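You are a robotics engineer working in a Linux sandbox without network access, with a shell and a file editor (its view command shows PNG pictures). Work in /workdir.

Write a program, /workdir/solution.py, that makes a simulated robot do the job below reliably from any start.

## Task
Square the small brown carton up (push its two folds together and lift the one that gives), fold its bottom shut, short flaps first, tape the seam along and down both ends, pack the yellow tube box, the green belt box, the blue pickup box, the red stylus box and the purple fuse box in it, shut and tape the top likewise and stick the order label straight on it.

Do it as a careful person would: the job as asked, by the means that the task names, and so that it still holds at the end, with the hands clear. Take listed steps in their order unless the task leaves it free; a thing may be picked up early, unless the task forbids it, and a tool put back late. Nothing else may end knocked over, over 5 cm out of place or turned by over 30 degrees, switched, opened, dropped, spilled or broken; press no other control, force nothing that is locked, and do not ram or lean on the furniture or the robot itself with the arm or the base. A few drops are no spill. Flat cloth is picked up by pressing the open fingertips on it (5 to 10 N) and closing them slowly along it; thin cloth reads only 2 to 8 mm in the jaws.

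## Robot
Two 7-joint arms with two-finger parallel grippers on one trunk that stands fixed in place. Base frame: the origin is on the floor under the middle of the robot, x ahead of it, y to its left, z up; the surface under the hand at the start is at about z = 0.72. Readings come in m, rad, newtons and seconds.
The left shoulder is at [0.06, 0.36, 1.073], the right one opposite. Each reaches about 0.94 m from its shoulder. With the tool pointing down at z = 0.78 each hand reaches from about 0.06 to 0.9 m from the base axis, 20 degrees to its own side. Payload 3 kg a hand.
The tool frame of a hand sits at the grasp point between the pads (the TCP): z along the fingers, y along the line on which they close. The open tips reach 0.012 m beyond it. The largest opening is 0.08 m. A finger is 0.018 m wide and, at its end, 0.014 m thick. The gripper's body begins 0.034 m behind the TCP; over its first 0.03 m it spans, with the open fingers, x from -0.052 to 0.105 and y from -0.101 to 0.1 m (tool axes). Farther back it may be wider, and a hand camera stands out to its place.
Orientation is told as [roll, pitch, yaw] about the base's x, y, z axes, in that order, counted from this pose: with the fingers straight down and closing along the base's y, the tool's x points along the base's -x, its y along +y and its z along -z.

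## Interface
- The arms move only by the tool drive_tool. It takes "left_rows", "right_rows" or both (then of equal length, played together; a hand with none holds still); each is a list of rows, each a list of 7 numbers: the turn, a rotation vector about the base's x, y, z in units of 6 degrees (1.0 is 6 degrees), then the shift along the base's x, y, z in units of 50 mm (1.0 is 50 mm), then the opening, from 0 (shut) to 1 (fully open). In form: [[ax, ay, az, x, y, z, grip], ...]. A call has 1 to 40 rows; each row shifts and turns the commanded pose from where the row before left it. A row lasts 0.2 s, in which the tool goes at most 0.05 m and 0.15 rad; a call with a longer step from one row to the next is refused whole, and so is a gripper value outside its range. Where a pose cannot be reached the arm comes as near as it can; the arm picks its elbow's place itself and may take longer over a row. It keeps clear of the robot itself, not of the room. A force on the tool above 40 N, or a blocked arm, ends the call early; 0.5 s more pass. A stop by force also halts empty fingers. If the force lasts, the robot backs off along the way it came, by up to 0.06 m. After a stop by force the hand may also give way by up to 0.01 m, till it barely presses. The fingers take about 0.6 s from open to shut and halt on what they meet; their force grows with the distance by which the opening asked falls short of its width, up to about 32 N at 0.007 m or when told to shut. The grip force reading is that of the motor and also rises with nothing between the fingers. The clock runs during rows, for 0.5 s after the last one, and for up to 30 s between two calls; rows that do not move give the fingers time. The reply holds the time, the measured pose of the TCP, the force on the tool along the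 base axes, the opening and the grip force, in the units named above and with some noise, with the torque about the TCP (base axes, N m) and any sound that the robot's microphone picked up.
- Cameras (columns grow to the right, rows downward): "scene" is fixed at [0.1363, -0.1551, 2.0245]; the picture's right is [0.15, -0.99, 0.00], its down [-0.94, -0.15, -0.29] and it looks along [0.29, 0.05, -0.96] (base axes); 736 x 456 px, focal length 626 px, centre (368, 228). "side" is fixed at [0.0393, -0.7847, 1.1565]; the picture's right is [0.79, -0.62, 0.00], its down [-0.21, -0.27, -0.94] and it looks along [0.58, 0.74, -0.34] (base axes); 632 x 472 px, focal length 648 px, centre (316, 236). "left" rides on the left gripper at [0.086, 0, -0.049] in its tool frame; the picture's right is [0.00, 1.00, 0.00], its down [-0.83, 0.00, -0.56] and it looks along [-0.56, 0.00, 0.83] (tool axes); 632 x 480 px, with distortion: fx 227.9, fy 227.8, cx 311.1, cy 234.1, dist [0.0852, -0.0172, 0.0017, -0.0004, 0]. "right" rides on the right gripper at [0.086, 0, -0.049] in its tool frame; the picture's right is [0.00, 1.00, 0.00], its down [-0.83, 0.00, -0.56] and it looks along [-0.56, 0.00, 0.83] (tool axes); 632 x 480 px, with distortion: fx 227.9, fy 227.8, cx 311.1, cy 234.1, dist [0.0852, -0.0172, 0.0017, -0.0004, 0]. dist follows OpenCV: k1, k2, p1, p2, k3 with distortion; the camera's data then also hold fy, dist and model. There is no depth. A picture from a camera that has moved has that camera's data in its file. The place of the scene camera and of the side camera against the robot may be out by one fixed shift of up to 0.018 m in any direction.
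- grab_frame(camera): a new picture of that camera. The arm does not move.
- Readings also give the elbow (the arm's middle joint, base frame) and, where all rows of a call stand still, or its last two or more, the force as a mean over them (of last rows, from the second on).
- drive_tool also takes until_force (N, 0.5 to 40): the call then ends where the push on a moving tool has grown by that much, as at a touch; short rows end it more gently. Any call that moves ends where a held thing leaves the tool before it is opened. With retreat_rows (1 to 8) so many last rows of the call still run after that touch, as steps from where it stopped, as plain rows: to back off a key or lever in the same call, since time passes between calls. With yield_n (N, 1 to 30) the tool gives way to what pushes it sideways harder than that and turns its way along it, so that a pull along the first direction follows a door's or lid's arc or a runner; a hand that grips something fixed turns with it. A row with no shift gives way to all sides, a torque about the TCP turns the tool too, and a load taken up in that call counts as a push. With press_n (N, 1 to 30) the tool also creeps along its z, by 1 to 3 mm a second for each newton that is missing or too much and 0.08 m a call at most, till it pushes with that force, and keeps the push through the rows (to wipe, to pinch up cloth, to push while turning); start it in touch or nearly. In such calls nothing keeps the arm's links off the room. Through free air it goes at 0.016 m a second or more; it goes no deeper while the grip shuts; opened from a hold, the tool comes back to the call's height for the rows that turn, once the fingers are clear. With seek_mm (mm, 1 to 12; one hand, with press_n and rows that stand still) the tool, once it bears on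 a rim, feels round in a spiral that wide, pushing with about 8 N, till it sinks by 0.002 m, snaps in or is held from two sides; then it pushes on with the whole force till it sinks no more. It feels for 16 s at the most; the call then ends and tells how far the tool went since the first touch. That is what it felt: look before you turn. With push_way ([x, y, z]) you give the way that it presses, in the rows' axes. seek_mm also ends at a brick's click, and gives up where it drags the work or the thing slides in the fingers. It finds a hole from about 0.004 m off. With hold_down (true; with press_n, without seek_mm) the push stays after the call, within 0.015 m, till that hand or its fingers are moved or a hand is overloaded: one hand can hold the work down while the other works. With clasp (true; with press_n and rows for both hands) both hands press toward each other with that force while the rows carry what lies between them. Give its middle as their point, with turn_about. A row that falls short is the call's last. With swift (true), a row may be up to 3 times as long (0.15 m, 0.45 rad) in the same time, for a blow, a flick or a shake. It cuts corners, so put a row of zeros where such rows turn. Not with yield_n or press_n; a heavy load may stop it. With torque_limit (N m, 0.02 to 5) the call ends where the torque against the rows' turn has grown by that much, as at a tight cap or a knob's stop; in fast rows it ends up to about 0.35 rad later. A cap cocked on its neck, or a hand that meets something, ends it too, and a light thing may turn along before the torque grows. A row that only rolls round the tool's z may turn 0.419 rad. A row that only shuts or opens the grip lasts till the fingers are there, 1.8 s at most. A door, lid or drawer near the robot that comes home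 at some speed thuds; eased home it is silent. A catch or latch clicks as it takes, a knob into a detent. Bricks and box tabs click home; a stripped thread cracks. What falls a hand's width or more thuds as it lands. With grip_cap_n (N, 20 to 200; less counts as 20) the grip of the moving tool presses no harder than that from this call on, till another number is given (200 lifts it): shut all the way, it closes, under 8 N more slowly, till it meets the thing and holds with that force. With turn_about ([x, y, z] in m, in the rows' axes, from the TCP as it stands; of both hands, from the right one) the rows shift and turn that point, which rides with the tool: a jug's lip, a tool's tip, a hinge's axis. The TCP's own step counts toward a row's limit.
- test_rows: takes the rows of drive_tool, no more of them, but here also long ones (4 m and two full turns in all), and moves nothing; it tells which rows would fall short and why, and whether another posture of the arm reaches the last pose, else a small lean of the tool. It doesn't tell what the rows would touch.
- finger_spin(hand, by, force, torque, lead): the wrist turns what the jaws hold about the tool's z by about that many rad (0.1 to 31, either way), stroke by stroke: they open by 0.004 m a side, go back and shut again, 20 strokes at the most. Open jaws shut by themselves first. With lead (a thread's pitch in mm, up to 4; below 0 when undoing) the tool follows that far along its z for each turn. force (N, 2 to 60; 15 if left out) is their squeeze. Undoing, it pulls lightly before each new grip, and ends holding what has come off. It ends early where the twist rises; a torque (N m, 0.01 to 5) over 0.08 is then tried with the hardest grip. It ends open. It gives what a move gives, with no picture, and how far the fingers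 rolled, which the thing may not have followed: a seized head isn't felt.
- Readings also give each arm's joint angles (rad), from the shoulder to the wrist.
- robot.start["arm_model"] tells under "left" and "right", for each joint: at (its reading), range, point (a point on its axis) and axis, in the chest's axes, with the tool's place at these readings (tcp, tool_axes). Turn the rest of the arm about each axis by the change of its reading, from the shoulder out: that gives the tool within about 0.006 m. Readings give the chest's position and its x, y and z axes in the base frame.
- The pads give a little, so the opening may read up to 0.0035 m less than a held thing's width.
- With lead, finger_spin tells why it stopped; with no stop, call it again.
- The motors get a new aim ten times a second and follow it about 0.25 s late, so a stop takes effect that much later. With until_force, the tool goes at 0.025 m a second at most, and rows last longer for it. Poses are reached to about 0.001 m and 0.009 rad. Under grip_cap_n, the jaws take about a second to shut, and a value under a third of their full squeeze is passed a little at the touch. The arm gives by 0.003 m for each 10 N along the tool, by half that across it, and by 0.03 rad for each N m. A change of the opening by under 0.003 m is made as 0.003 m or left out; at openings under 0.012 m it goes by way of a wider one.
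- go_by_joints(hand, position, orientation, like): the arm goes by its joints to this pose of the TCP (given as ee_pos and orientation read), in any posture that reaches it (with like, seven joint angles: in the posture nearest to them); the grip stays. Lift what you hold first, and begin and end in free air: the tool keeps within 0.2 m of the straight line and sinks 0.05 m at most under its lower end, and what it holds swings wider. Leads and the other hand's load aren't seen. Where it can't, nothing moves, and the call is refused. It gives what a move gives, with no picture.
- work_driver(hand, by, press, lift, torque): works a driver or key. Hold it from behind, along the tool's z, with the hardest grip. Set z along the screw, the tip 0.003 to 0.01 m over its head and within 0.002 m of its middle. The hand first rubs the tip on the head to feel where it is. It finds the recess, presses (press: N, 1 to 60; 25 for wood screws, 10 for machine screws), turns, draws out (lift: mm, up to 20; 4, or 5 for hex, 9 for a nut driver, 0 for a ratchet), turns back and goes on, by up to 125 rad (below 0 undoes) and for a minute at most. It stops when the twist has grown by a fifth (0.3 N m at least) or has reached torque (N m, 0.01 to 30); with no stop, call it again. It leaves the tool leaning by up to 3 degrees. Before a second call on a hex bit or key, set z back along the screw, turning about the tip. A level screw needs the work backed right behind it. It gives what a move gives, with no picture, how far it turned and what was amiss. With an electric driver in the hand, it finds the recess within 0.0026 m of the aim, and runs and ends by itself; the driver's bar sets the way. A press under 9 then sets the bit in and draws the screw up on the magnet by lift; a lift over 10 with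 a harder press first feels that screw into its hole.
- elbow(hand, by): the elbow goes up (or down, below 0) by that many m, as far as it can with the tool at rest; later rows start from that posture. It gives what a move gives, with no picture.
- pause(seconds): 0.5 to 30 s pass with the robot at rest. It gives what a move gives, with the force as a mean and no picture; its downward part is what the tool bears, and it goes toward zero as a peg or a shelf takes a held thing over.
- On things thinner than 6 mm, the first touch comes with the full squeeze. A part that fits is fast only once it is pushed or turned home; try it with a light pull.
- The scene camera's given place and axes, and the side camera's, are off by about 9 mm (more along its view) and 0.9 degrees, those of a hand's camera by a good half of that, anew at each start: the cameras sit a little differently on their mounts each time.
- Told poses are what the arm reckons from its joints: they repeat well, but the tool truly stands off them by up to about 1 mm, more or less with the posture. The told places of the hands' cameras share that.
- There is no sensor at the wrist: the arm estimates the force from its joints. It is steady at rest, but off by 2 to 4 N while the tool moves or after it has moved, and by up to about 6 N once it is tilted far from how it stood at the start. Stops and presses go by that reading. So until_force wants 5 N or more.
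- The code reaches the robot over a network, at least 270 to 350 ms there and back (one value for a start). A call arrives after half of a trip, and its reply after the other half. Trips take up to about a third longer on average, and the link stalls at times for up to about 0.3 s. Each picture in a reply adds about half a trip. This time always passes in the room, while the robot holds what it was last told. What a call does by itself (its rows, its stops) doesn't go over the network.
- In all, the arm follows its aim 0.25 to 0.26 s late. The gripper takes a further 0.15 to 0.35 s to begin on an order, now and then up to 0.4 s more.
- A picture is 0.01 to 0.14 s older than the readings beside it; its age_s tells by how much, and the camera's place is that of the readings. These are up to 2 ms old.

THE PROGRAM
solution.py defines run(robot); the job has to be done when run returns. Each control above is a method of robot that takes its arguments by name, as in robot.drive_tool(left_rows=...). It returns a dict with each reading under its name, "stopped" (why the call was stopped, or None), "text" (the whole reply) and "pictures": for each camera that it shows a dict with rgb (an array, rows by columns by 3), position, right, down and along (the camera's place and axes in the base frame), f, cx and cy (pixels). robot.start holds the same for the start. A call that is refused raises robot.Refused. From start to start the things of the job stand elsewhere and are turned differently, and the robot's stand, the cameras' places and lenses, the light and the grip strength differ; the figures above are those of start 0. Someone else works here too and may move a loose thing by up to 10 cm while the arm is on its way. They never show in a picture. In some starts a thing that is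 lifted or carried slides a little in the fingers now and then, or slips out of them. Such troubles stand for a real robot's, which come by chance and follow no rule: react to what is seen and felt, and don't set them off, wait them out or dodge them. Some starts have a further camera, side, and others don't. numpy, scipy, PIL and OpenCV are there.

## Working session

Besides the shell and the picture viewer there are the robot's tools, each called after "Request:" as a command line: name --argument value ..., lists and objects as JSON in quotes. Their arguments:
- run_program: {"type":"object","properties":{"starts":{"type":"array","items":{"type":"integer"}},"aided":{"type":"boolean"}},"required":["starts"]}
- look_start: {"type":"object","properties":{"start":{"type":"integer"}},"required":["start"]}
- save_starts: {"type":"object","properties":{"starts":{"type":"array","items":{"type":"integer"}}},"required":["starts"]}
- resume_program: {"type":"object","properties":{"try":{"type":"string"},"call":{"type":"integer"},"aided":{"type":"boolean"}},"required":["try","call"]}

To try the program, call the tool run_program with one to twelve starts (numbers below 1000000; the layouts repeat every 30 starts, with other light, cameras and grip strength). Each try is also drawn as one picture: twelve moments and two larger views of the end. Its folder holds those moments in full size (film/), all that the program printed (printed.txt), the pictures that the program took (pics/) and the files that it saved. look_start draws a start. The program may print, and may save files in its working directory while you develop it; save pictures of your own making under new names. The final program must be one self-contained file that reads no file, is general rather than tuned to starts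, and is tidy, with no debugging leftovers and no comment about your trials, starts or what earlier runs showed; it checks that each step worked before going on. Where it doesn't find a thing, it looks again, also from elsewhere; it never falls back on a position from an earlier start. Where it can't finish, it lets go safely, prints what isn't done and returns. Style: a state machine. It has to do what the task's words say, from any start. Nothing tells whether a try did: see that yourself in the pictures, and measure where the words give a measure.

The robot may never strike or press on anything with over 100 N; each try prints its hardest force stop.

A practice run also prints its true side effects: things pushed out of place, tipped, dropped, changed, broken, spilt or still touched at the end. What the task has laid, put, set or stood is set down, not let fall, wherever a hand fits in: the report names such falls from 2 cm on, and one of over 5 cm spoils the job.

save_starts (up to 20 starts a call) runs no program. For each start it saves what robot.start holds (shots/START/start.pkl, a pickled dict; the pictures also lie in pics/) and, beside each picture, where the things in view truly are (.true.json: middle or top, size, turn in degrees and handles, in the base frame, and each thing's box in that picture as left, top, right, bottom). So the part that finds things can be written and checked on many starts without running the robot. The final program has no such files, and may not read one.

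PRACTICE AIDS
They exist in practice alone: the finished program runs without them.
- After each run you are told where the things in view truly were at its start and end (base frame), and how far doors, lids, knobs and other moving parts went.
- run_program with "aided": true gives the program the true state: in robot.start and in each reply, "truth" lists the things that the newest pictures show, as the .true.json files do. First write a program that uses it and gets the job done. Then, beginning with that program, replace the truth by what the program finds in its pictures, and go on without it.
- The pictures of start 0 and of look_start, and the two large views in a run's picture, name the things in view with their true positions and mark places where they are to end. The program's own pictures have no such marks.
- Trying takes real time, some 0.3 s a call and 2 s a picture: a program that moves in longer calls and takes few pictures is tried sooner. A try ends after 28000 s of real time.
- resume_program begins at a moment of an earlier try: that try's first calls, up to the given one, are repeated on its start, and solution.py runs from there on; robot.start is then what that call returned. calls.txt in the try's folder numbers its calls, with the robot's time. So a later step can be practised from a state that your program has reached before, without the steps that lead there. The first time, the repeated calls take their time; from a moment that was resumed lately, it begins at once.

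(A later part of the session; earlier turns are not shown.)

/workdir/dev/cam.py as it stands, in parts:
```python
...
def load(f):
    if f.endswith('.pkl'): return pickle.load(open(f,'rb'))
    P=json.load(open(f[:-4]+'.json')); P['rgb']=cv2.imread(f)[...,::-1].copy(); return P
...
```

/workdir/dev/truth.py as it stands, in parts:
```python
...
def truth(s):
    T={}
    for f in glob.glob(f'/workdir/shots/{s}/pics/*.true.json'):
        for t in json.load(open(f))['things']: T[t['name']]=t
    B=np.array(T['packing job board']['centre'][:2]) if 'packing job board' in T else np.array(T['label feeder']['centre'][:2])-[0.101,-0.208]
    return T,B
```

```bash
cd /workdir && for r in 010 018 020 025 028 029 036 039 040 041 047; do echo "=== $r"; sed -n '/^def run/,$p' runs/${r}_start0/solution.py | cut -c1-420; done
```

```text
=== 010
def run(robot):
    b=Bot(robot); b.q=True
    c=b.truth('small brown carton')['centre']; xc=c[0]; yl=c[1]+0.1; yr=yl-0.335
    Rr=ori(roll=12); tr=V(0,-0.04,0.012)
    def L(y,a,dz=0):
        R=rot(X,-a)@ori(yaw=90); t=math.radians(a); off=min(0.018*math.cos(t),0.004/max(math.tan(t),1e-6))
        return (V(xc,y+off,0.7320+dz)-R@V(-0.009,0,0.012),R,0)
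    Rg=lambda y,z:(V(xc-0.015,y,z)-Rr@tr,Rr,1)
    def at(th):
        t=math.radians(th); pre=np.interp(th,[2,5,10,20,40],[0.0105,0.0105,0.007,0.004,0.002])
        y=yl-0.135*(1-math.cos(t))
        return L(y-pre,np.interp(th,[18,70],[0,38])),Rg(yr+pre-np.interp(th,[2,70],[0,0.002]),0.7335+0.135*math.sin(t)-0.0017)
    def go(ths,v=0.04):
        W=[at(t) for t in ths]; b.move(left=[w[0] for w in W],right=[w[1] for w in W],v=v,tag=f'both th={ths[-1]}',hold=2); b.ang()
    b.move(left=[L(yl+0.005,0,0.1),L(yl+0.005,0,0.012),L(yl+0.005,0)],right=[Rg(yr-0.005,0.84),Rg(yr-0.005,0.749),Rg(yr-0.005,0.7365)],v=[0.22,0.15,0.02],tag='both')
    b.pic('side')
    b.q=False
    go([2],0.03); go([5,8,12,16,20],0.03); go([30,40,50],0.06); go([60,70],0.06); b.pic('side')
    b.move(right=[(b.p['right']+V(0,-0.03,0),),(b.p['right']+V(0,-0.06,0.0),)],v=0.04,hold=3); b.ang()
    b.pic('side')
    b.r.pause(seconds=3); b.pic('scene'); b.ang()
=== 018
def run(robot):
    b=Bot(robot); b.g['left']=0; b.g['right']=1
    tr=V(0,-0.04,0.012)
    b.p['left']=b.p['left']-V(0.0021,0.0049,-0.0004); b.p['right']=b.p['right']-V(0.0002,-0.0016,0.0026)
    b.R['left']=rot(X,-38)@ori(yaw=90); b.R['right']=ori(roll=12)
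    c=b.p['right']+b.R['right']@tr; print(c)
    H=V(c[0],c[1],0)+V(0,0.135*math.cos(math.radians(73)),0.7335)
    def at(th,dz,r=3):
        t=math.radians(th); R=ori(roll=r)
        return (H+0.135*V(0,-math.cos(t),math.sin(t))+V(0,0,dz)-R@tr,R,1)
    b.move(right=[at(76,-0.006)],v=0.03,w=0.3,tag='both',hold=1); b.ang()
    b.move(right=[at(80,-0.006),at(90,-0.006)],left=[(b.p['left']+V(0,0.012,0.01),),(b.p['left']+V(0,0.03,0.04),)],v=0.08,tag='both',hold=1); b.ang()
    b.move(right=[at(100,-0.005),at(112,-0.004),at(124,-0.003)],left=[(b.p['left']+V(0,0.05,0.05),),(b.p['left']+V(0,0.1,0.1),),(b.p['left']+V(0,0.15,0.12),)],v=0.15,tag='both',hold=1); b.ang(); b.pic('side'); b.ang()
    b.move(right=[at(135,-0.002),at(146,-0.001),at(157,0.0)],v=0.1,tag='right',hold=1); b.ang(); b.pic('side'); b.ang()
    b.move(right=[at(140,0.0),at(125,0.002),at(110,0.004),at(100,0.008),at(90,0.02),at(85,0.05)],v=0.1,tag='right',hold=1); b.ang(); b.pic('side'); b.ang()
=== 020
def run(robot):
    b=Bot(robot); b.g['left']=0; b.g['right']=1
    def at(th,dz):
        t=math.radians(th)
        return (V(0.528,-0.179,0.7335+0.0035+0.012+dz)+0.135*V(0,-math.cos(t),math.sin(t)),ori(),1)
    th=83
    for peak,hold in ((120,0),(130,0),(130,25)):
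        b.move(right=[at(th,0.015),at(th,0.0),at(th,-0.004),at(100,-0.004),at(110,-0.003),at(120,-0.002),at(peak,-0.001)],v=[0.2,0.05,0.03,0.1,0.1,0.1,0.1],tag='right',hold=hold); b.ang()
        b.move(right=[at(115,0.0),at(105,0.003),at(95,0.008),at(90,0.02)],v=0.1,tag='right',hold=2); b.ang()
        th=b.theta()
=== 025
def run(robot):
    b=Bot(robot); b.g['left']=0.6; b.g['right']=0; b.q=True
    b.ang(); b.show('back bottom','back wall')
    t=b.truth('small brown carton back bottom flap'); pv=V(*t['pivot'])
    R=axes(X,Y); p=pv+V(-0.048,0,0)
    b.move(left=[(V(0.42,-0.1,1.04),ori(yaw=-90),0.6),(V(0.36,p[1],0.95),rot(Y,45)@R),(p-X*0.05,R),(p,R)],right=[(V(0.5,-0.45,1.05),ori(),0)],v=[0.2,0.2,0.2,0.08],tag='left'); b.ang()
    b.move(left=(None,None,0),hold=4,tag='left'); b.ang(); b.pic('side')
    off=p-V(pv[0]+0.043,pv[1]+0.006,0.801)
    def at(c,a): return (c+rot(Y,a)@off,rot(Y,a)@R)
    c=p-off
    b.move(left=[at(c+V(0,0,0.04),0)],v=0.1,tag='left',hold=2); b.ang(); b.pic('side')
    b.move(left=[at(V(0.5,c[1],0.88),20),at(V(0.49,c[1],0.89),45)],v=0.15,w=0.5,tag='left'); b.ang()
    b.move(left=[at(V(0.49,c[1],0.88),70),at(V(0.49,c[1],0.865),90)],v=0.15,w=0.5,hold=2,tag='left'); b.ang(); b.pic('side')
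    b.move(left=[at(V(0.49,c[1],0.8415),90)],v=0.05,hold=2,tag='left'); b.ang()
    b.move(left=(None,None,0.5),hold=3,tag='left'); b.ang()
    b.move(left=(b.p['left']+Z*0.08,),tag='left'); b.ang(); b.pic('side'); b.pic('scene'); b.show('carton')
=== 028
def run(robot):
    b=Bot(robot); b.g['left']=0; b.g['right']=0
    phi=110; c=V(0.522,-0.182,0.8415); R=rot(Y,90)@axes(X,Y); off=V(0.069,-0.006,0.091)
    at=lambda c,a:(c+rot(Z,a)@off,rot(Z,a)@R)
    b.move(left=[at(c+Z*0.024,a) for a in (35,70,phi)]+[at(c+Z*0.008,phi),at(c,phi)],right=(V(0.45,-0.5,1.05),ori(yaw=45)),v=[0.2,0.2,0.2,0.1,0.04],tag='left'); b.ang()
    b.move(left=(None,None,0.4),hold=2,tag='left')
    b.move(left=(b.p['left']+Z*0.07,),tag='left'); b.ang(); b.show('inside','bottom')
    b.q=True
    fold_short(b,c,phi,0.881,-1); fold_short(b,c,phi,0.881,1)
    fold_long(b,c,phi,0.881); b.pic('side'); b.pic('left'); b.show('inside','bottom')
=== 029
def run(robot):
    b=Bot(robot); b.g['left']=0; b.g['right']=0
    c,phi,sk=cpose(b)
    fold_long(b,c,phi,0.881,sk); b.pic('side'); b.pic('left'); b.show('inside','bottom')
=== 036
def run(robot):
    b=Bot(robot); b.g['left']=0; b.g['right']=0
    phi=104; c=V(0.5142,-0.177,0.887); L=azim(phi); t=np.cross(Z,L)
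    G=lambda s,z,e: gun0(c+t*s+Z*z,phi,e)
    b.p['right'],b.R['right']=G(-0.128,-0.05,90); b.p['left']=b.p['left']+V(0.0005,-0.0013,-0.003)
    rt=b.R['right'].T@(c-t*0.128-Z*0.05-b.p['right'])
    def go(*W,v=0.05,hold=1,**kw):
        b.move(right=[G(*w) for w in W],v=v,hold=hold,tag=str(np.round(W[-1],4)),**kw)
        r=b.pos('right')+b.ori('right')@rt-c; d=r-t*W[-1][0]-Z*W[-1][1]
        print('      roller s=%.1f z=%.1f defl s=%.1f z=%.1f'%(r@t*1e3,r[2]*1e3,d@t*1e3,d[2]*1e3),'er %.2f'%(np.degrees(rotvec(b.ori('right')@b.R['right'].T))@L),'w',b.last['right_gripper_width'],b.last['right_grasp_force'],b.last['right_wrist_force'],b.last['right_ft_torque'])
        return r@t,r[2]
    go((-0.125,-0.066,113),hold=1)
    go((-0.1095,-0.066,113),v=0.03,hold=3)
    go((-0.1095,-0.045,113),v=0.03,hold=1)
    go((-0.1095,-0.004,113),(-0.107,0.005,110),(-0.1,0.0095,100),(-0.09,0.009,85),(-0.05,0.009,85))
    b.move(left=[(b.p['left']+Z*0.03,None,1),(b.p['left']+Z*0.05+L*0.12,)],tag='')
    p,R=view(c-t*0.1-Z*0.03,unit(-L+1.0*t-0.6*Z),Z,0.19)
    b.move(left=[(p,R,1)],tag=''); b.pic('left')
    go((0.04,0.009,80),v=0.1)
    R=hand(L,45); P=c+0.052*L-t*0.0
    b.move(left=[tip(P+L*0.06+Z*0.06,R,1,x=0.009),tip(P+Z*0.01,R,1,x=0.009),tip(P-Z*0.006,R,1,x=0.009)],v=[0.2,0.1,0.03],tag='')
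    go((0.095,0.0098,75),(0.11,0.0098,70),(0.125,0.0,55),(0.125,-0.02,30),(0.125,-0.03,30),v=0.1,hold=2)
    go((0.1105,-0.03,30),v=0.03,hold=2); b.pic('scene')
    go((0.1105,-0.066,30),v=0.03,hold=2)
    go((0.115,-0.068,45),(0.118,-0.072,53))
    go((0.16,-0.05,55),(0.16,0.1,80),v=0.15); b.pic('side'); b.ang()
=== 039
def run(robot):
    b=Bot(robot); b.q=True
    b.joints('right',V(0.5,-0.45,1.05),ori(),like=[0.14,0.035,0.086,2.3,0,0.8,0.23])
    for cx,cy,phi in((0.41,-0.03,110),(0.41,-0.1,110),(0.41,0.04,110),(0.41,-0.03,125),(0.36,-0.03,110)):
        M=V(cx,cy,0.8085); W=turnA(phi)
        test(b,'left',[(V(0.45,-0.05,1.04),ori(yaw=-90)),W(45,M+Z*0.15),W(0,M+Z*0.06),W(0,M),W(0,M,0.04)])
    phi=103; c=V(0.5154,-0.1721,0); L=azim(phi); t=np.cross(Z,L); M=c+Z*0.8085; W=turnA(phi); M2=c+Z*0.834; U=turnB(phi)
    print(np.round(rot(L,90)@Z,2),t)
    H=c-t*0.03+Z*0.887; Rh=hand(-L,0)
    b.move(left=[(V(0.40,-0.05,1.04),ori(yaw=-90),0.3),W(45,M+Z*0.15+t*0.05),W(0,M+Z*0.08,0.05),W(0,M+Z*0.015,0.04)],tag='left')
    b.move(left=[W(0,M+Z*0.012,0.035),W(0,M,0.035)],right=[tip(H+Z*0.06,Rh,1),tip(H+Z*0.014,Rh)],v=[0.2,0.08],tag='both')
    b.move(right=[tip(H-Z*0.003,Rh)],v=0.03,hold=1,tag='both'); b.pic('side'); b.pic('left'); b.ang()
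    b.move(left=W(0,M,0.01),v=0.04,hold=1,tag='both'); b.ang()
    b.move(left=W(0,M),v=0.04,hold=1,tag='both'); b.ang()
    b.move(left=(None,None,0),hold=3,tag='both'); b.pic('side'); b.ang()
    b.move(right=[tip(H+Z*0.05,Rh),(V(0.5,-0.45,1.05),)],tag='both'); b.ang()
    b.move(left=[W(0,M+Z*0.05)],v=0.1,hold=1,tag='left'); b.ang()
    b.move(left=[W(45,M+Z*0.08),W(90,M+Z*0.08),W(90,M2+Z*0.012)],hold=1,tag='left'); b.pic('side'); b.ang()
    b.move(left=[W(90,M2)],v=0.03,hold=1,tag='left'); b.ang()
    b.move(left=(None,None,0.3),hold=2,tag='left'); b.ang()
    b.move(left=[W(90,M2,0.05),(*U(30,M2+Z*0.1,0.06),0.6),U(0,M2+Z*0.05,0.06),U(0,M2,0.04)],hold=1,tag='left'); b.pic('side'); b.ang()
    b.move(left=U(0,M2),v=0.08,hold=1,tag='left'); b.ang()
    b.move(left=(None,None,0),hold=3,tag='left'); b.ang()
    b.move(left=[U(0,M2+Z*0.04),U(45,M2+Z*0.05),U(90,M2+Z*0.03),U(90,M+Z*0.012)],hold=1,tag='left'); b.pic('side'); b.ang()
    b.move(left=[U(90,M)],v=0.03,hold=1,tag='left'); b.ang()
    b.move(left=(None,None,0.3),hold=2,tag='left')
    b.move(left=[U(90,M,0.1)],tag='left'); b.pic('side'); b.pic('scene'); b.ang(); b.show('carton')
=== 040
def run(robot):
    b=Bot(robot); b.g['left']=1; b.g['right']=0.5
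    phi=103; c=V(0.5154,-0.1721,0); L=azim(phi); t=np.cross(Z,L); M=c+Z*0.8085; M2=c+Z*0.834; U=turnB(phi,10)
    piv=c-t*0.099+Z*0.73; A=29
    def top(a,pre):
        Q=rot(L,a); return tip(piv+Q@(t*0.028+Z*(0.157-pre)),rot(L,max(0,a-8))@hand(t,0)@rot(Z,0),0.6,x=0.009)
    P=piv+rot(L,A)@(t*0.196)+L*0.069-t*0.028-Z*0.011; Rp=axes(-t,Z); M1=piv+rot(L,A)@(M-piv)
    def W(psi,M,back=0):
        Q=rot(L,psi-A); return M+Q@(P-M1+t*back),Q@Rp
    b.move(left=[(V(0.40,-0.05,1.04),ori(yaw=-90),0.4),(P+t*0.06+Z*0.15,rot(L,45)@Rp),(P+t*0.11+Z*0.02,Rp),(P+t*0.11,)],tag='left')
    b.move(right=[top(0,-0.06),top(0,-0.012),top(0,0.003)],v=[0.2,0.08,0.03],hold=1,tag='both'); b.ang()
    for As in ((3,6,10),(15,20),(25,A)):
        b.move(right=[top(a,0.003) for a in As],v=0.06,hold=1,tag='right'); b.ang()
    b.pic('side'); b.pic('left')
    b.move(left=[W(A,M1,0.04),W(A,M1)],v=[0.15,0.06],hold=1,tag='both'); b.ang()
    b.move(left=(None,None,0),hold=3,tag='both'); b.pic('side'); b.pic('left'); b.ang()
    if b.last['left_gripper_width']<0.001: return
    b.move(right=[top(A,-0.05),(V(0.55,-0.45,1.05),ori())],tag='both'); b.ang()
    b.move(left=[W(A,M1+Z*0.02),W(60,M+Z*0.08),W(90,M2+Z*0.03),W(90,M2+Z*0.012)],hold=1,tag='left'); b.pic('side'); b.ang()
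    b.move(left=[W(90,M2)],v=0.03,hold=1,tag='left'); b.ang()
    b.move(left=(None,None,0.4),hold=2,tag='left'); b.ang()
    b.move(left=[W(90,M2,0.06),(*U(20,M2+Z*0.06,0.06),0.6),U(0,M2,0.05)],hold=1,tag='left'); b.pic('left'); b.ang()
    b.move(left=U(0,M2,-0.005),v=0.08,hold=1,tag='left'); b.ang()
    b.move(left=(None,None,0),hold=3,tag='left'); b.ang()
    if b.last['left_gripper_width']<0.001: return
    b.move(left=[U(0,M2+Z*0.04,-0.005),U(45,M2+Z*0.05,-0.005),U(90,M2+Z*0.03,-0.005),U(90,M+Z*0.012,-0.005)],hold=1,tag='left'); b.pic('side'); b.ang()
    b.move(left=[U(90,M,-0.005)],v=0.03,hold=1,tag='left'); b.ang()
    b.move(left=(None,None,0.3),hold=2,tag='left')
    b.move(left=[U(90,M,0.1)],tag='left'); b.pic('side'); b.pic('scene'); b.ang(); b.show('carton')
=== 041
def run(robot):
    b=Bot(robot); b.pic('scene'); c,phi=upright(b)
    TT={n:b.truth(n) for n in SLOT}; print({n:T is None for n,T in TT.items()})
    for n,v in {'yellow tube box':(0.679,0.102,0.747,0.085,0.034,0.034),'green belt box':(0.599,0.103,0.741,0.075,0.045,0.022),'blue pickup box':(0.514,0.148,0.747,0.048,0.048,0.034),'red stylus box':(0.513,0.068,0.743,0.036,0.03,0.026),'purple fuse box':(0.434,0.104,0.741,0.055,0.03,0.022)}.items(): TT[n]=dict(centre=v[:3],size=v[3:],yaw=-90)
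    b.move(left=[(b.p['left']+V(0,0.1,0.02),ori(yaw=-90),0)],tag='')
    spread(b,c,phi)
    b.move(right=[(V(0.5,-0.5,1.05),ori())],tag=''); b.pic('scene'); c,phi=upright(b)
    for n in SLOT: pack(b,c,phi,n,TT[n])
    b.move(left=[(b.p['left']+V(0,0.1,0.05),ori(yaw=-90),0)],grip_cap_n=200,tag=''); b.pic('scene'); c,phi=upright(b)
    fold_short(b,c,phi,0.814,-1,skew=0); fold_short(b,c,phi,0.814,1,skew=0); b.pic('side'); c,phi=upright(b)
    close_long(b,c,phi,0.818,-100); upright(b)
=== 047
def run(robot):
    b=Bot(robot); c=V(0.5152,-0.1801,0); phi=105; guard(b)
    try:
        shut_long(b,c,phi,0.818,-100); b.pic('scene'); b.pic('side'); b.ang(); c,phi=upright(b)
        tape(b,c,phi,0.820,V(0.59,-0.521,0.774)); b.pic('scene'); b.pic('side'); b.ang(); c,phi=upright(b)
        label2(b,c,phi,0.820,V(0.581,-0.410,0.806))
    except SystemExit: pass
```

```bash
cd /workdir && cat dev/kin.py dev/bk.py dev/cam.py dev/truth.py tools/m.py tools/p.sh; ls runs; ls runs/047_start0 runs/047_start0/pics | head -40
```

```text
import pickle, sys
sys.path.insert(0,'/workdir/dev')
from lib import *
AM=pickle.load(open('/workdir/shots/0/start.pkl','rb'))['arm_model']
CH=V(0,0,1.0731)
def rodr(a,t):
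    K=np.array([[0,-a[2],a[1]],[a[2],0,-a[0]],[-a[1],a[0],0]]); return np.eye(3)+math.sin(t)*K+(1-math.cos(t))*K@K
class Arm:
    def __init__(s,h):
        m=AM[h]; s.h=h; s.at=np.array(m['at']); s.P=np.array(m['point'])+CH; s.A=np.array([unit(a) for a in m['axis']])
        s.tcp=np.array(m['tcp'])+CH; s.R=Rot.from_matrix(np.array(m['tool_axes']).T).as_matrix(); s.rng=np.array(m['range'])
    def fk(s,q):
        R=np.eye(3); t=np.zeros(3); P=[];A=[]
        for i in range(7):
            P.append(R@s.P[i]+t); A.append(R@s.A[i])
            Ri=rodr(s.A[i],q[i]-s.at[i]); t=t+R@(s.P[i]-Ri@s.P[i]); R=R@Ri
        return R@s.tcp+t,R@s.R,np.array(P),np.array(A)
    def ik(s,p,R,q,it=60,k=0.06):
        q=np.array(q,float); mid=s.rng.mean(1); half=(s.rng[:,1]-s.rng[:,0])/2
        for n in range(it):
            pc,Rc,P,A=s.fk(q); e=np.r_[p-pc,0.3*rotvec(R@Rc.T)]
            J=np.vstack([np.cross(A,pc-P).T,0.3*A.T])
            Ji=J.T@np.linalg.inv(J@J.T+4e-4*np.eye(6))
            u=(q-mid)/half; g=-(u**7)*4-0.1*u
            N=np.linalg.svd(J)[2][-1]
            dq=Ji@e+N*np.clip((N@g)*k,-0.03,0.03)*(n<it-4)
            dq*=min(1,0.15/(np.abs(dq).max()+1e-9))
            q=np.clip(q+dq,s.rng[:,0],s.rng[:,1])
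        pc,Rc,P,A=s.fk(q)
        return q,np.linalg.norm(p-pc)+0.3*np.linalg.norm(rotvec(R@Rc.T))
    def margin(s,q): 
        m=np.minimum(q-s.rng[:,0],s.rng[:,1]-q); return m.min(),int(m.argmin())+1
    def path(s,W,q=None,it=14):
        q=s.at.copy() if q is None else q; out=[]
        p0,R0_,_,_=s.fk(q)
        for p,R in W:
            a=rotvec(R@R0_.T); n=max(1,math.ceil(max(np.linalg.norm(p-p0)/0.06,np.linalg.norm(a)/0.3))); worst=0; wm=(9,0)
            for k in range(1,n+1):
                q,e=s.ik(p0+(p-p0)*k/n,Rot.from_rotvec(a*k/n).as_matrix()@R0_,q,it); worst=max(worst,e); wm=min(wm,s.margin(q))
            out.append((q,worst,wm)); p0,R0_=p,R
        return out
ARM={h:Arm(h) for h in ('left','right')}
def rep(h,W,q=None):
    o=ARM[h].path(W,q)
    for (p,R),(q,e,m) in zip(W,o):
        print(h[0],np.round(p,3),'z',np.round(R[:,2],2),'x',np.round(R[:,0],2),'err %.3f marg %.2f j%d'%(e,*m),'q',np.round(q,2))
    return o[-1][0]
# batched kinematics and sphere model
from kin import *
def brod(a,t):
    K=np.array([[0,-a[2],a[1]],[a[2],0,-a[0]],[-a[1],a[0],0]]); return np.eye(3)+np.sin(t)[:,None,None]*K+(1-np.cos(t))[:,None,None]*(K@K)
def bfk(h,q):
    s=ARM[h]; N=len(q); R=np.tile(np.eye(3),(N,1,1)); t=np.zeros((N,3)); P=[];A=[]
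    for i in range(7):
        P.append(R@s.P[i]+t); A.append(R@s.A[i]); Ri=brod(s.A[i],q[:,i]-s.at[i])
        t=t+np.einsum('nij,nj->ni',R,s.P[i]-Ri@s.P[i]); R=R@Ri
    return R@s.tcp+t,R@s.R,np.stack(P,1),np.stack(A,1)
def brv(R): return Rot.from_matrix(R).as_rotvec()
def bik(h,p,R,q,it=8,free7=False,k=0.06):
    rng=ARM[h].rng.copy()
    if free7: rng[6]=[-30,30]
    mid=rng.mean(1); half=(rng[:,1]-rng[:,0])/2
    for n in range(it):
        pc,Rc,P,A=bfk(h,q); e=np.c_[p-pc,0.3*brv(R@Rc.transpose(0,2,1))]
        J=np.concatenate([np.cross(A,pc[:,None]-P),0.3*A],2).transpose(0,2,1)
        Ji=J.transpose(0,2,1)@np.linalg.inv(J@J.transpose(0,2,1)+4e-4*np.eye(6))
        u=(q-mid)/half; g=(-(u**7)*4-0.1*u)*k
        gn=g-np.einsum('nij,nj->ni',Ji@J,g); gn*=np.minimum(1,0.03/(np.linalg.norm(gn,axis=1)+1e-9))[:,None]
        dq=np.einsum('nij,nj->ni',Ji,e)+gn*(n<it-2)
        dq*=np.minimum(1,0.2/(np.abs(dq).max(1)+1e-9))[:,None]
        q=np.clip(q+dq,rng[:,0],rng[:,1])
    pc,Rc,P,A=bfk(h,q)
    return q,np.linalg.norm(p-pc,axis=1)+0.3*np.linalg.norm(brv(R@Rc.transpose(0,2,1)),axis=1)
def bgo(h,p,R,q,n=4,it=6,free7=False):
    p0,R0_,_,_=bfk(h,q); a=brv(R@R0_.transpose(0,2,1)); worst=0
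    for k in range(1,n+1):
        q,e=bik(h,p0+(p-p0)*k/n,Rot.from_rotvec(a*k/n).as_matrix()@R0_,q,it,free7); worst=np.maximum(worst,e)
    return q,e,worst
def bmarg(h,q,n=7):
    r=ARM[h].rng; m=np.minimum(q-r[:,0],r[:,1]-q); m[:,3]=np.minimum(r[3,1]-q[:,3],q[:,3]-0.55); return m[:,:n]
TS=[((0,0,-0.135),0.046),((0,0,-0.19),0.046),((0,0,-0.24),0.046)]+[((0,y,z),0.027) for y in(-0.078,-0.04,0,0.04,0.078) for z in(-0.06,-0.095)]+[((0.093,0,-0.06),0.018),((-0.04,0,-0.062),0.02)]
TP=np.array([a for a,_ in TS],float); TR=np.array([r for _,r in TS])
def spheres(h,q):
    p,R,P,A=bfk(h,q); W=P[:,5]; f=A[:,4]; f=f*np.sign((f*(W-P[:,3])).sum(1))[:,None]
    arm=[P[:,1],(P[:,1]+P[:,2])/2,P[:,2],P[:,3],W-f*0.37,W-f*0.28,W-f*0.19,W-f*0.1+A[:,5]*0.04,W-f*0.1-A[:,5]*0.04,W+A[:,5]*0.05,W-A[:,5]*0.05]
    r=[0.09,0.07,0.07,0.08,0.07,0.06,0.06,0.05,0.05,0.055,0.055]
    return np.concatenate([np.stack(arm,1),p[:,None]+np.einsum('nij,kj->nki',R,TP)],1),np.r_[r,TR]
def bsd(P,c,h,R=np.eye(3)):
    d=np.abs((P-c[:,None])@R)-h; return np.linalg.norm(np.maximum(d,0),axis=2)+np.minimum(d.max(2),0)
ENV={'board':(V(0,0,0.72),V(0.21,0.6,0.01),np.eye(3)),'feeder':(V(0.089,-0.208,0.7675),V(0.071,0.06,0.0375),np.eye(3)),'boxesL':(V(0,0.33,0.75),V(0.2,0.1,0.02),np.eye(3)),
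     'leaflet':(V(0.268,0,0.855),V(0.003,0.21,0.16),rot(Y,35))}
def envd(S,r,B):
    B3=np.c_[B,np.zeros(len(B))]
    return np.stack([(bsd(S,B3+c,h,R)-r).min(1) for c,h,R in ENV.values()],1)
def armd(S1,r1,S2,r2):
    return (np.linalg.norm(S1[:,:,None]-S2[:,None],axis=3)-r1[:,None]-r2[None]).reshape(len(S1),-1).min(1)
def baz(a): a=np.radians(a); return np.stack([np.cos(a),np.sin(a),0*a],1)
def baxes(z,x): return np.stack([x,np.cross(z,x),z],2)
GRID=[(x,y) for x in(0.46,0.51,0.56,0.61,0.66) for y in(-0.2,-0.1,0)]
def bpath(h,WW,B,q=None,skip=0):
    """WW[n][k]=(p,R); returns q, worst err, joint margins, env clearances"""
    N=len(WW); q=np.tile(ARM[h].at,(N,1)) if q is None else q; E=np.zeros(N); J=np.full((N,7),9.); D=np.full((N,4),9.); W6=np.full(N,9.); TR=np.full(N,9.)
    for k in range(len(WW[0])):
        p=np.array([w[k][0] for w in WW]); R=np.array([w[k][1] for w in WW]); p0,R0_,_,_=bfk(h,q); a=brv(R@R0_.transpose(0,2,1))
        n=max(1,math.ceil(max(np.linalg.norm(p-p0,axis=1).max()/0.05,np.linalg.norm(a,axis=1).max()/0.15)))
        for i in range(1,n+1):
            q,e=bik(h,p0+(p-p0)*i/n,Rot.from_rotvec(a*i/n).as_matrix()@R0_,q,7)
            if k>=skip:
                E=np.maximum(E,e); J=np.minimum(J,bmarg(h,q)); S,r=spheres(h,q); D=np.minimum(D,envd(S,r,B))
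                TR=np.minimum(TR,(np.hypot(S[:,5:,0],S[:,5:,1])-r[5:]).min(1))
    return q,E,J,D,TR
def table(name,res):
    q,E,J,D,TR=res
    print(name.ljust(22),' '.join(('  X%3d  '%min(999,e*1000) if e>0.004 else ' %.2fj%d '%(j.min(),j.argmin()+1))+('|' if i%3==2 else '') for i,(e,j) in enumerate(zip(E,J))),'env',np.round(D.min(0)*1000),'trunk %.2f'%TR.min())
import json,pickle,glob,cv2,numpy as np
def load(f):
    if f.endswith('.pkl'): return pickle.load(open(f,'rb'))
    P=json.load(open(f[:-4]+'.json')); P['rgb']=cv2.imread(f)[...,::-1].copy(); return P
def pk(run,n): return load(glob.glob(f'/workdir/runs/{run}*/p{n:03d}_*.pkl')[0])
def KD(P): return np.array([[P['f'],0,P['cx']],[0,P.get('fy',P['f']),P['cy']],[0,0,1.]]),np.array(P.get('dist',[0]*5),float)
def Rc(P): return np.array([P['right'],P['down'],P['along']],float)
def proj(P,X):
    K,D=KD(P); c=(np.asarray(X,float).reshape(-1,3)-P['position'])@Rc(P).T
    x,y=c[:,0]/c[:,2],c[:,1]/c[:,2]; r=x*x+y*y; k=1+D[0]*r+D[1]*r*r+D[4]*r**3
    u=x*k+2*D[2]*x*y+D[3]*(r+2*x*x); v=y*k+D[2]*(r+2*y*y)+2*D[3]*x*y
    o=np.c_[u*K[0,0]+K[0,2],v*K[1,1]+K[1,2]]; o[(c[:,2]<0.005)|(r>4)]=-1e4; return o
def ray(P,uv):
    K,D=KD(P); n=cv2.undistortPoints(np.asarray(uv,float).reshape(-1,1,2),K,D).reshape(-1,2)
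    return np.c_[n,np.ones(len(n))]@Rc(P)
def onz(P,uv,z):
    d=ray(P,uv); p=np.array(P['position']); return p+d*((z-p[2])/d[:,2])[:,None]
def ortho(P,x0,x1,y0,y1,z,res=0.0005,grid=0.01):
    xs=np.arange(x1,x0,-res); ys=np.arange(y1,y0,-res); G=np.stack(np.broadcast_arrays(xs[:,None],ys[None,:],z),-1)
    uv=proj(P,G.reshape(-1,3)).reshape(len(xs),len(ys),2).astype(np.float32)
    im=cv2.remap(P['rgb'][...,::-1].copy(),uv[...,0],uv[...,1],cv2.INTER_CUBIC)
    if grid:
        o=im.copy()
        for x in np.arange(np.ceil(x0/grid)*grid,x1,grid):
            r=int(round((x1-x)/res)); cv2.line(o,(0,r),(len(ys),r),(255,255,0),1); cv2.putText(im,'%.2f'%x,(0,r),0,0.35,(255,255,255),1); cv2.putText(o,'%.2f'%x,(0,r),0,0.35,(255,255,255),1)
        for k,y in enumerate(np.arange(np.ceil(y0/grid)*grid,y1,grid)):
            c=int(round((y1-y)/res)); cv2.line(o,(c,0),(c,len(xs)),(255,255,0),1)
            for q in (im,o): cv2.putText(q,'%.2f'%y,(c-14,10+10*(k%2)),0,0.35,(255,255,255),1)
        im=cv2.addWeighted(im,0.75,o,0.25,0)
    return im
def hcat(ims,out='/workdir/v/a.png'):
    h=max(i.shape[0] for i in ims); cv2.imwrite(out,np.hstack([np.pad(i,((0,h-i.shape[0]),(0,4),(0,0))) for i in ims]))
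import json,glob,numpy as np
def truth(s):
    T={}
    for f in glob.glob(f'/workdir/shots/{s}/pics/*.true.json'):
        for t in json.load(open(f))['things']: T[t['name']]=t
    B=np.array(T['packing job board']['centre'][:2]) if 'packing job board' in T else np.array(T['label feeder']['centre'][:2])-[0.101,-0.208]
    return T,B
import sys,glob,cv2,pickle,numpy as np
# usage: m.py run cols scale [call numbers, suffix :x0,y0,x1,y1 crops]
run=sorted(glob.glob(f'/workdir/runs/{sys.argv[1]}*'))[0]; cols=int(sys.argv[2]); sc=float(sys.argv[3])
ims=[]
ids=sys.argv[4:] or [f.split('/')[-1][1:4] for f in sorted(glob.glob(run+'/p*.pkl'))]
for a in ids:
    a,_,crop=a.partition(':')
    for f in sorted(glob.glob(f'{run}/p{int(a):03d}_*.pkl')):
        i=pickle.load(open(f,'rb'))['rgb'][...,::-1].copy()
        if 'left' in f[-10:] or 'right' in f[-10:]: i=i[::-1,::-1].copy()
        if crop: x0,y0,x1,y1=map(int,crop.split(',')); i=i[y0:y1,x0:x1].copy()
        if sc!=1: i=cv2.resize(i,None,fx=sc,fy=sc,interpolation=cv2.INTER_AREA if sc<1 else cv2.INTER_CUBIC)
        cv2.putText(i,f.split('/')[-1][:-4],(5,15),0,0.5,(0,255,255),1); ims.append(i)
h=max(i.shape[0] for i in ims); w=max(i.shape[1] for i in ims); rows=(len(ims)+cols-1)//cols
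M=np.zeros((rows*h,cols*w,3),np.uint8)
for k,i in enumerate(ims): M[(k//cols)*h:(k//cols)*h+i.shape[0],(k%cols)*w:(k%cols)*w+i.shape[1]]=i
cv2.imwrite('/workdir/v/a.png',M)
#!/bin/bash
sed 's/ q=.*//; s/ T=\[[^]]*\]//; s/ real=[0-9.]*//; s/ stop=None//; s/ bbf=9.//; s/ fbf=9.//; s/ lbf=9.//; s/ rbf=9.//; s/ rows=[0-9]*//' /workdir/runs/$1*/printed.txt | cut -c1-${2:-220}
003_start0
004_start0
005_start0
006_start0
007_start0
008_start0
009_start0
010_start0
011_start0
012_start0
013_start0
014_start0
015_start0
016_start0
017_start0
018_start0
019_start0
020_start0
021_start0
022_start0
023_start1
023_start2
024_start0
025_start0
026_start0
027_start0
028_start0
029_start0
030_start0
031_start0
032_start0
033_start0
034_start0
035_start0
036_start0
037_start0
038_start0
039_start0
040_start0
041_start0
042_start0
043_start0
044_start0
045_start0
046_start0
047_start0
runs/047_start0:
calls.txt
cmd.json
film
film.png
p012_scene.pkl
p013_side.pkl
p019_scene.pkl
p028_side.pkl
p033_scene.pkl
p034_side.pkl
p040_left.pkl
p042_side.pkl
p047_right.pkl
p052_left.pkl
p053_scene.pkl
pics
printed.txt
solution.py

runs/047_start0/pics:
203_side.json
203_side.png
216_scene.json
216_scene.png
217_side.json
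217_side.png
223_scene.json
223_scene.png
233_side.json
233_side.png
238_scene.json
238_scene.png
239_side.json
239_side.png
245_left.json
245_left.png
247_side.json
247_side.png
253_right.json
```

View /workdir/runs/047_start0/film.png

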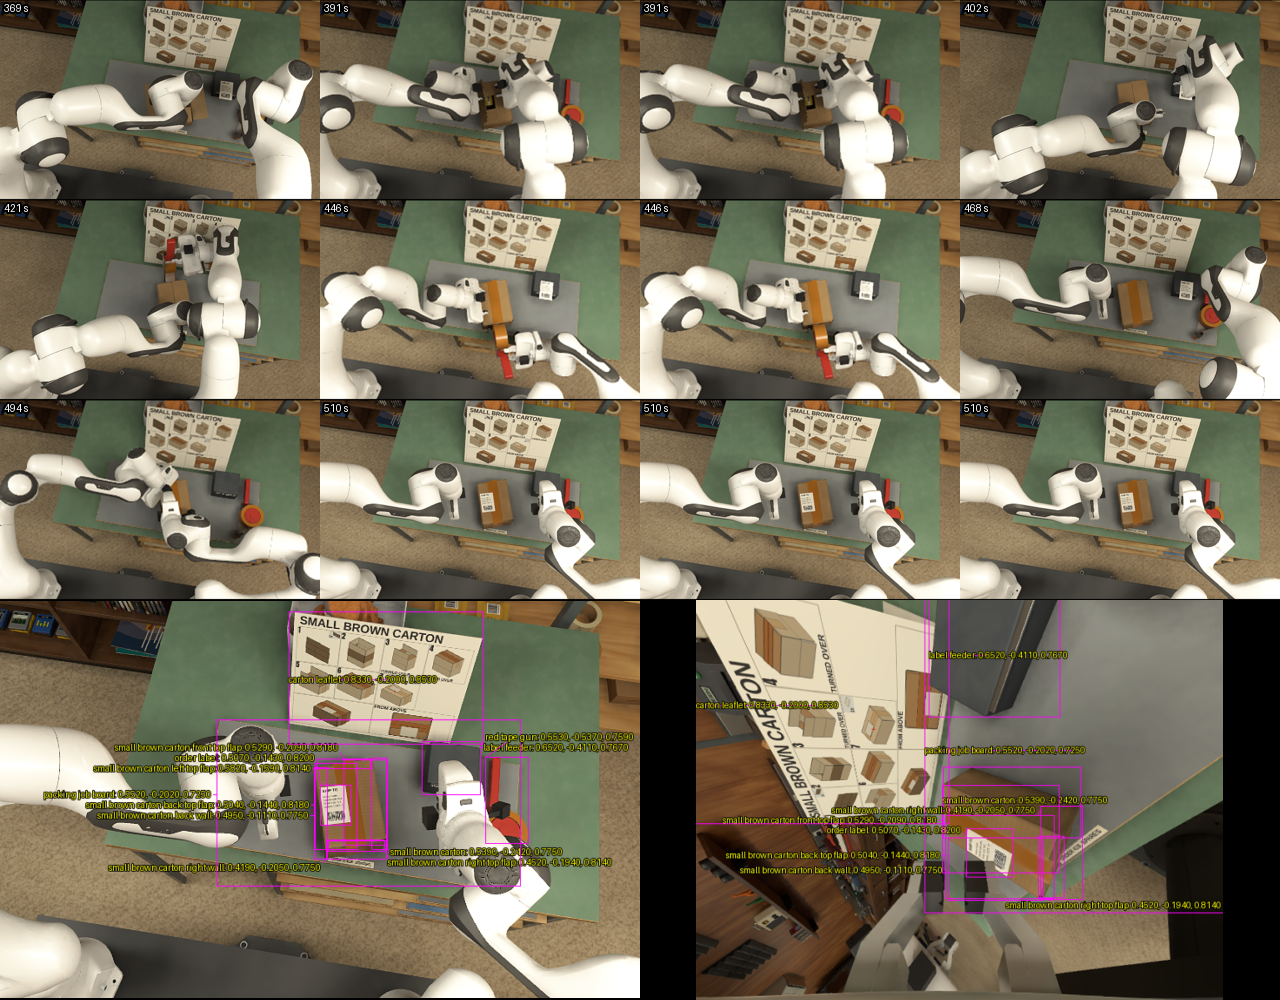

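```bash
cd /workdir && cat > /tmp/a.py <<'E'
from truth import *
T,B=truth(0)
for n,t in T.items(): print({k:v for k,v in t.items() if k not in('box',)})
import pickle
s=pickle.load(open('shots/0/start.pkl','rb')); print(s.keys()); print({k:(v if k!='rgb' else v.shape) for k,v in s['pictures']['left'].items()})
print(s['arm_model']['left'])
E
./k /tmp/a.py | cut -c1-600; cat runs/047_start0/pics/245_left.json
```

```text
{'name': 'small brown carton', 'centre': [0.528, -0.084, 0.732], 'size': [0.2, 0.086, 0.004], 'yaw': -90.0, 'tilt': 0, 'foot_top_z': [0.73, 0.733]}
{'name': 'yellow tube box', 'centre': [0.679, 0.102, 0.747], 'size': [0.085, 0.034, 0.034], 'yaw': -90.0, 'tilt': 0, 'foot_top_z': [0.73, 0.764]}
{'name': 'small brown carton inside', 'top': [0.491, -0.084, 0.801], 'size': [0.188, 0.123], 'yaw': -90.0}
{'name': 'green belt box', 'centre': [0.599, 0.103, 0.741], 'size': [0.075, 0.045, 0.022], 'yaw': -90.0, 'tilt': 0, 'foot_top_z': [0.73, 0.752]}
{'name': 'blue pickup box', 'centre': [0.514, 0.148, 0.747], 'size': [0.048, 0.048, 0.034], 'yaw': -90.0, 'tilt': 0, 'foot_top_z': [0.73, 0.764]}
{'name': 'red stylus box', 'centre': [0.513, 0.068, 0.743], 'size': [0.036, 0.03, 0.026], 'yaw': -90.0, 'tilt': 0, 'foot_top_z': [0.73, 0.756]}
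{'name': 'purple fuse box', 'centre': [0.434, 0.104, 0.741], 'size': [0.055, 0.03, 0.022], 'yaw': -90.0, 'tilt': 0, 'foot_top_z': [0.73, 0.752]}
{'name': 'order label', 'centre': [0.614, -0.41, 0.805], 'size': [0.06, 0.09, 0.0], 'yaw': -90.0, 'tilt': 0, 'foot_top_z': [0.804, 0.806]}
{'name': 'small brown carton back wall', 'centre': [0.527, -0.219, 0.74], 'moves': 'turns', 'axis': [-1.0, 0.01, 0.0], 'pivot': [0.526, -0.319, 0.738], 'now': 178.0, 'shut_open': [90.0, 0.0]}
{'name': 'small brown carton back top flap', 'centre': [0.604, -0.22, 0.74], 'handles': [[0.63, -0.22, 0.74]], 'moves': 'turns', 'axis': [0.01, 1.0, 0.0], 'pivot': [0.57, -0.219, 0.74], 'now': 0.0, 'shut_open': [90.0, 0.0]}
{'name': 'small brown carton right wall', 'centre': [0.527, -0.252, 0.734], 'moves': 'turns', 'axis': [-1.0, 0.01, 0.0], 'pivot': [0.527, -0.184, 0.733], 'now': 2.0, 'shut_open': [90.0, 0.0]}
{'name': 'small brown carton right top flap', 'centre': [0.6, -0.252, 0.734], 'handles': [[0.626, -0.252, 0.734]], 'moves': 'turns', 'axis': [-0.01, -1.0, 0.03], 'pivot': [0.566, -0.252, 0.734], 'now': -0.0, 'shut_open': [90.0, 0.0]}
{'name': 'packing job board', 'centre': [0.552, -0.202, 0.725], 'size': [0.78, 0.33, 0.01], 'yaw': -90.0, 'tilt': 0, 'foot_top_z': [0.72, 0.73]}
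{'name': 'small brown carton back bottom flap', 'centre': [0.449, -0.219, 0.74], 'handles': [[0.423, -0.251, 0.74]], 'moves': 'turns', 'axis': [-0.01, -1.0, 0.0], 'pivot': [0.484, -0.219, 0.74], 'now': 0.0, 'shut_open': [90.0, 0.0]}
{'name': 'small brown carton right bottom flap', 'centre': [0.453, -0.251, 0.734], 'handles': [[0.427, -0.23, 0.733]], 'moves': 'turns', 'axis': [0.01, 1.0, -0.03], 'pivot': [0.487, -0.252, 0.734], 'now': -0.0, 'shut_open': [90.0, 0.0]}
{'name': 'label feeder', 'centre': [0.652, -0.41, 0.767], 'size': [0.12, 0.118, 0.075], 'yaw': -90.0, 'tilt': 0, 'foot_top_z': [0.73, 0.805]}
dict_keys(['stopped', 'text', 't', 'left_ee_pos', 'left_orientation', 'left_wrist_force', 'left_ft_torque', 'left_gripper_width', 'left_grasp_force', 'left_joint angles', 'left_elbow', 'right_ee_pos', 'right_orientation', 'right_wrist_force', 'right_ft_torque', 'right_gripper_width', 'right_grasp_force', 'right_joint angles', 'right_elbow', 'chest position', 'chest axes', 'pictures', 'arm_model'])
{'position': array([0.5307, 0.1665, 1.0928]), 'right': array([ 2.e-04,  1.e+00, -5.e-04]), 'down': array([8.261e-01, 2.000e-04, 5.635e-01]), 'along': array([ 5.635e-01, -6.000e-04, -8.261e-01]), 'f': 227.9, 'cx': 311.1, 'cy': 234.1, 'fy': 227.8, 'dist': array([ 0.0852, -0.0172,  0.0017, -0.0004,  0.    ]), 'model': 'radial', 'age_s': 0.045, 'rgb': (480, 632, 3)}
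{'at': [0.21066, 0.14713, 0.12881, 1.95337, -0.02234, 1.04144, 0.34976], 'range': [[-2.86234, 2.86234], [-1.72788, 1.72788], [-2.86234, 2.86234], [0.10472, 3.03687], [-2.86234, 2.86234], [-0.57596, 3.12414], [-3.64774, 2.07694]], 'point': [[0.06, 0.36, 0.0], [0.06, 0.36, 0.0], [0.1053, 0.3503, 0.3126], [0.1822, 0.323, 0.3006], [0.5335, 0.1971, 0.1782], [0.5335, 0.1971, 0.1782], [0.6163, 0.167, 0.0713]], 'axis': [[0.0, 0.0, -1.0], [0.2091, 0.9779, 0.0], [-0.1433, 0.0306, -0.9892], [0.3316, 0.9432, -0.0188], [-0.8115, 0.2953, 0.5042], [0.3422, 0.9396, 0.0005], [-0.001, -0.0002, 1.0]], 'slides': 
{"position": [0.6173, 0.0164, 0.889], "right": [0.8746, -0.485, 0.0009], "down": [-0.1716, -0.3077, 0.9359], "along": [-0.4536, -0.8187, -0.3523], "f": 227.9, "cx": 311.1, "cy": 234.1, "fy": 227.8, "dist": [0.0852, -0.0172, 0.0017, -0.0004, 0], "model": "radial", "age_s": 0.029}
```

```bash
cd /workdir && cat > /tmp/a.py <<'E'
import cv2,numpy as np
ims=[]
for s in (0,2,6,17):
    row=[]
    for c in ('scene','left','right'):
        import glob
        f=glob.glob(f'shots/{s}/pics/*_{c}.png')[0]; i=cv2.imread(f)
        if c!='scene': i=i[::-1,::-1]
        row.append(cv2.resize(i,(560,400),interpolation=cv2.INTER_AREA))
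    ims.append(np.hstack(row))
cv2.imwrite('v/a.png',np.vstack(ims))
E
./k /tmp/a.py; cat > /tmp/b.py <<'E'
from truth import *
for s in range(30):
    T,B=truth(s); o=f'{s:2d} B={B[0]:.3f},{B[1]:.3f} '
    for n in ('yellow tube box','green belt box','blue pickup box','red stylus box','purple fuse box'):
        t=T.get(n)
        o+=f" {n[0]}"+('--' if t is None else f"({(t['centre'][0]-B[0])*100:.1f},{(t['centre'][1]-B[1])*100:.1f},{t['centre'][2]*1000-700:.0f},{t['yaw']:.0f},{t['tilt']:.0f})")
    t=T.get('small brown carton'); g=T.get('red tape gun')
    if t: o+=f" C({(t['centre'][0]-B[0])*100:.1f},{(t['centre'][1]-B[1])*100:.1f},{t['yaw']:.0f})"
    if g: o+=f" G({(g['centre'][0]-B[0])*100:.1f},{(g['centre'][1]-B[1])*100:.1f},{g['yaw']:.0f})"
    print(o)
E
./k /tmp/b.py
```

```text
 0 B=0.552,-0.202  y(12.7,30.4,47,-90,0) g(4.7,30.5,41,-90,0) b(-3.8,35.0,47,-90,0) r(-3.9,27.0,43,-90,0) p(-11.8,30.6,41,-90,0) C(-2.4,11.8,-90)
 1 B=0.660,0.000  y(19.7,28.6,42,63,23) g(4.5,30.5,41,-90,0) b(-12.2,39.8,45,97,20) r(-4.0,27.0,43,-90,0) p(-9.8,30.0,41,-116,0) C(-2.5,11.8,-90)
 2 B=0.660,-0.050  y(12.5,30.5,47,-90,0) g(4.5,30.5,41,-90,0) b(3.8,40.3,44,-65,14) r(11.4,11.2,43,-176,0) p(-12.1,29.2,41,-132,0) C(-2.5,11.8,-90) G(0.1,-33.5,180)
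 3 B=0.460,-0.050  y(12.5,30.5,47,-90,0) g(4.5,30.5,41,-90,0) b(-9.4,37.9,47,95,0) r(19.1,24.2,33,96,0) p(-12.0,30.5,41,-90,0) C(-2.5,11.8,-90)
 4 B=0.610,-0.150  y(12.5,30.5,47,-90,0) g(4.5,30.5,41,-90,0) b(0.4,40.3,44,-42,13) r(-10.9,22.7,43,102,0) p(-9.6,28.5,41,-13,0) C(-0.8,9.5,-91)
 5 B=0.660,-0.100  y(13.0,12.7,47,74,0) g(4.5,30.5,41,-90,0) b(-4.0,35.0,47,-90,0) r(-4.0,27.0,43,-90,0) p(-12.0,30.5,41,-90,0) C(-2.5,11.8,-90)
 6 B=0.660,-0.200  y(19.4,28.5,42,112,23) g(4.5,30.5,41,-90,0) b(15.9,40.0,45,20,16) r(-4.0,27.0,43,-90,0) p(-10.6,29.3,41,40,0) C(-2.5,11.8,-90)
 7 B=0.457,-0.051  y(12.6,30.4,47,-90,0) g(4.6,30.5,41,-90,0) b(-8.7,40.5,44,102,15) r(-3.9,27.0,43,-90,0) p(-10.6,28.2,41,-52,0) C(-2.5,11.8,-90)
 8 B=0.599,-0.053  y(20.0,28.4,42,-114,20) g(4.7,30.5,41,-90,0) b(-9.7,33.6,47,-66,0) r(12.3,10.9,43,-55,0) p(-10.3,26.0,41,-49,0) C(-2.4,11.8,-90)
 9 B=0.560,-0.200  y(12.5,30.5,47,-90,0) g(20.7,27.9,36,135,7) b(-5.6,40.3,44,-12,15) r(13.1,11.1,43,-75,0) p(-12.0,30.5,41,-90,0) C(-2.5,11.8,-90)
10 B=0.601,-0.153  y(12.8,30.4,47,-91,0) g(4.8,30.5,41,-91,0) b(5.8,40.5,43,-4,16) r(11.8,15.3,43,-103,0) p(-8.2,28.6,41,-72,0) C(-2.4,11.8,-91) G(-0.3,-33.5,179)
11 B=0.510,-0.100  y(20.7,30.6,42,170,7) g(4.5,30.5,41,-90,0) b(-0.9,40.5,43,-91,17) r(-4.0,27.0,43,-90,0) p(-12.8,26.8,41,24,0) C(-2.5,11.8,-90)
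12 B=0.602,-0.009  y(12.8,30.4,47,-91,0) g(4.8,30.5,41,-91,0) b(-3.6,35.1,47,-91,0) r(12.5,10.2,43,-122,0) p(-11.7,30.6,41,-91,0) C(-2.4,11.8,-91)
13 B=0.610,-0.100  y(12.5,30.5,47,-90,0) g(4.5,30.5,41,-90,0) b(-17.7,26.5,45,136,14) r(20.5,24.9,33,-68,0) p(-9.8,27.1,41,-99,0) C(-2.5,11.8,-90) G(0.1,-33.5,180)
14 B=0.510,-0.150  y(20.8,29.5,37,-92,0) g(4.5,30.5,41,-90,0) b(-4.0,35.0,47,-90,0) r(-12.4,24.4,43,-18,0) p(-12.0,30.5,41,-90,0) C(-2.5,11.8,-90)
15 B=0.557,0.002  y(12.4,30.6,47,-90,0) g(4.4,30.6,41,-90,0) b(-13.3,38.1,47,166,0) r(-4.1,27.0,43,-90,0) p(-12.0,26.3,41,22,0) C(-2.5,11.8,-90)
16 B=0.610,0.000  y(12.5,30.5,47,-90,0) g(20.3,26.7,36,-33,7) b(-15.5,40.4,43,2,18) r(-4.0,27.0,43,-90,0) p(-9.2,29.0,41,93,0) C(-2.5,11.8,-90)
17 B=0.558,-0.059  y(20.6,31.3,37,95,90) g(4.4,30.5,41,-90,0) b(-4.1,35.0,47,-90,0) r(-4.0,27.0,43,-90,0) p(-10.9,29.2,41,-73,0) C(-2.5,11.8,-90)
18 B=0.510,-0.200  y(12.5,30.5,47,-90,0) g(4.5,30.5,41,-90,0) b(-11.0,36.9,47,-16,0) r(20.9,28.1,33,-126,0) p(-12.6,26.6,41,-66,0) C(-2.5,11.8,-90)
19 B=0.510,-0.050  y(12.5,30.5,47,-90,0) g(20.6,30.1,31,174,0) b(-12.0,39.8,45,95,21) r(13.0,4.1,43,28,0) p(-12.7,26.7,41,101,0) C(-2.5,11.8,-90)
20 B=0.510,0.000  y(12.5,30.5,47,-90,0) g(4.5,30.5,41,-90,0) b(-4.0,35.0,47,-90,0) r(-4.0,27.0,43,-90,0) p(-12.0,30.5,41,-90,0) C(-2.5,11.8,-90)
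21 B=0.600,-0.058  y(13.1,30.3,47,-91,0) g(12.6,12.7,41,80,0) b(-9.9,37.8,47,0,0) r(-3.5,27.1,43,-91,0) p(-10.0,28.7,41,56,0) C(-2.3,11.8,-91)
22 B=0.560,-0.050  y(12.5,30.5,47,-90,0) g(4.5,30.5,41,-90,0) b(-9.4,37.3,47,-180,0) r(12.7,13.5,43,-159,0) p(-12.0,30.5,41,-90,0) C(-2.5,11.8,-90)
23 B=0.460,-0.100  y(12.5,30.5,47,-90,0) g(4.5,30.5,41,-90,0) b(-13.5,38.8,47,151,0) r(-4.0,27.0,43,-90,0) p(-12.0,30.5,41,-90,0) C(-2.5,11.8,-90)
24 B=0.660,-0.100  y(12.5,30.5,47,-90,0) g(4.5,30.5,41,-90,0) b(14.7,40.2,44,14,16) r(11.7,11.2,43,10,0) p(-9.6,27.6,41,-50,0) C(-2.5,11.8,-90) G(0.1,-33.5,180)
25 B=0.460,-0.100  y(12.5,30.5,47,-90,0) g(4.5,30.5,41,-90,0) b(-4.0,35.0,47,-90,0) r(-4.0,27.0,43,-90,0) p(-12.0,30.5,41,-90,0) C(-2.5,11.8,-90)
26 B=0.560,0.000  y(12.5,30.5,47,-90,0) g(4.5,30.5,41,-90,0) b(-9.1,37.3,47,79,0) r(19.9,27.7,33,56,0) p(-12.0,30.5,41,-90,0) C(-2.5,11.8,-90)
27 B=0.510,-0.050  y(21.0,28.0,37,48,0) g(4.5,30.5,41,-90,0) b(-8.3,40.6,43,-5,15) r(-4.0,27.0,43,-90,0) p(-11.6,25.1,41,161,0) C(-2.5,11.8,-90)
28 B=0.660,-0.150  y(12.5,30.5,47,-90,0) g(20.3,27.5,36,-25,7) b(-15.3,35.6,47,81,0) r(14.0,10.8,43,-170,0) p(-12.7,26.9,41,-109,0) C(-2.5,11.8,-90) G(0.1,-33.5,180)
29 B=0.605,-0.060  y(12.4,30.5,47,-90,0) g(4.4,30.5,41,-90,0) b(-16.1,38.2,47,-173,0) r(-4.1,27.0,43,-90,0) p(-12.1,30.5,41,-90,0) C(-2.5,11.7,-90)
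```

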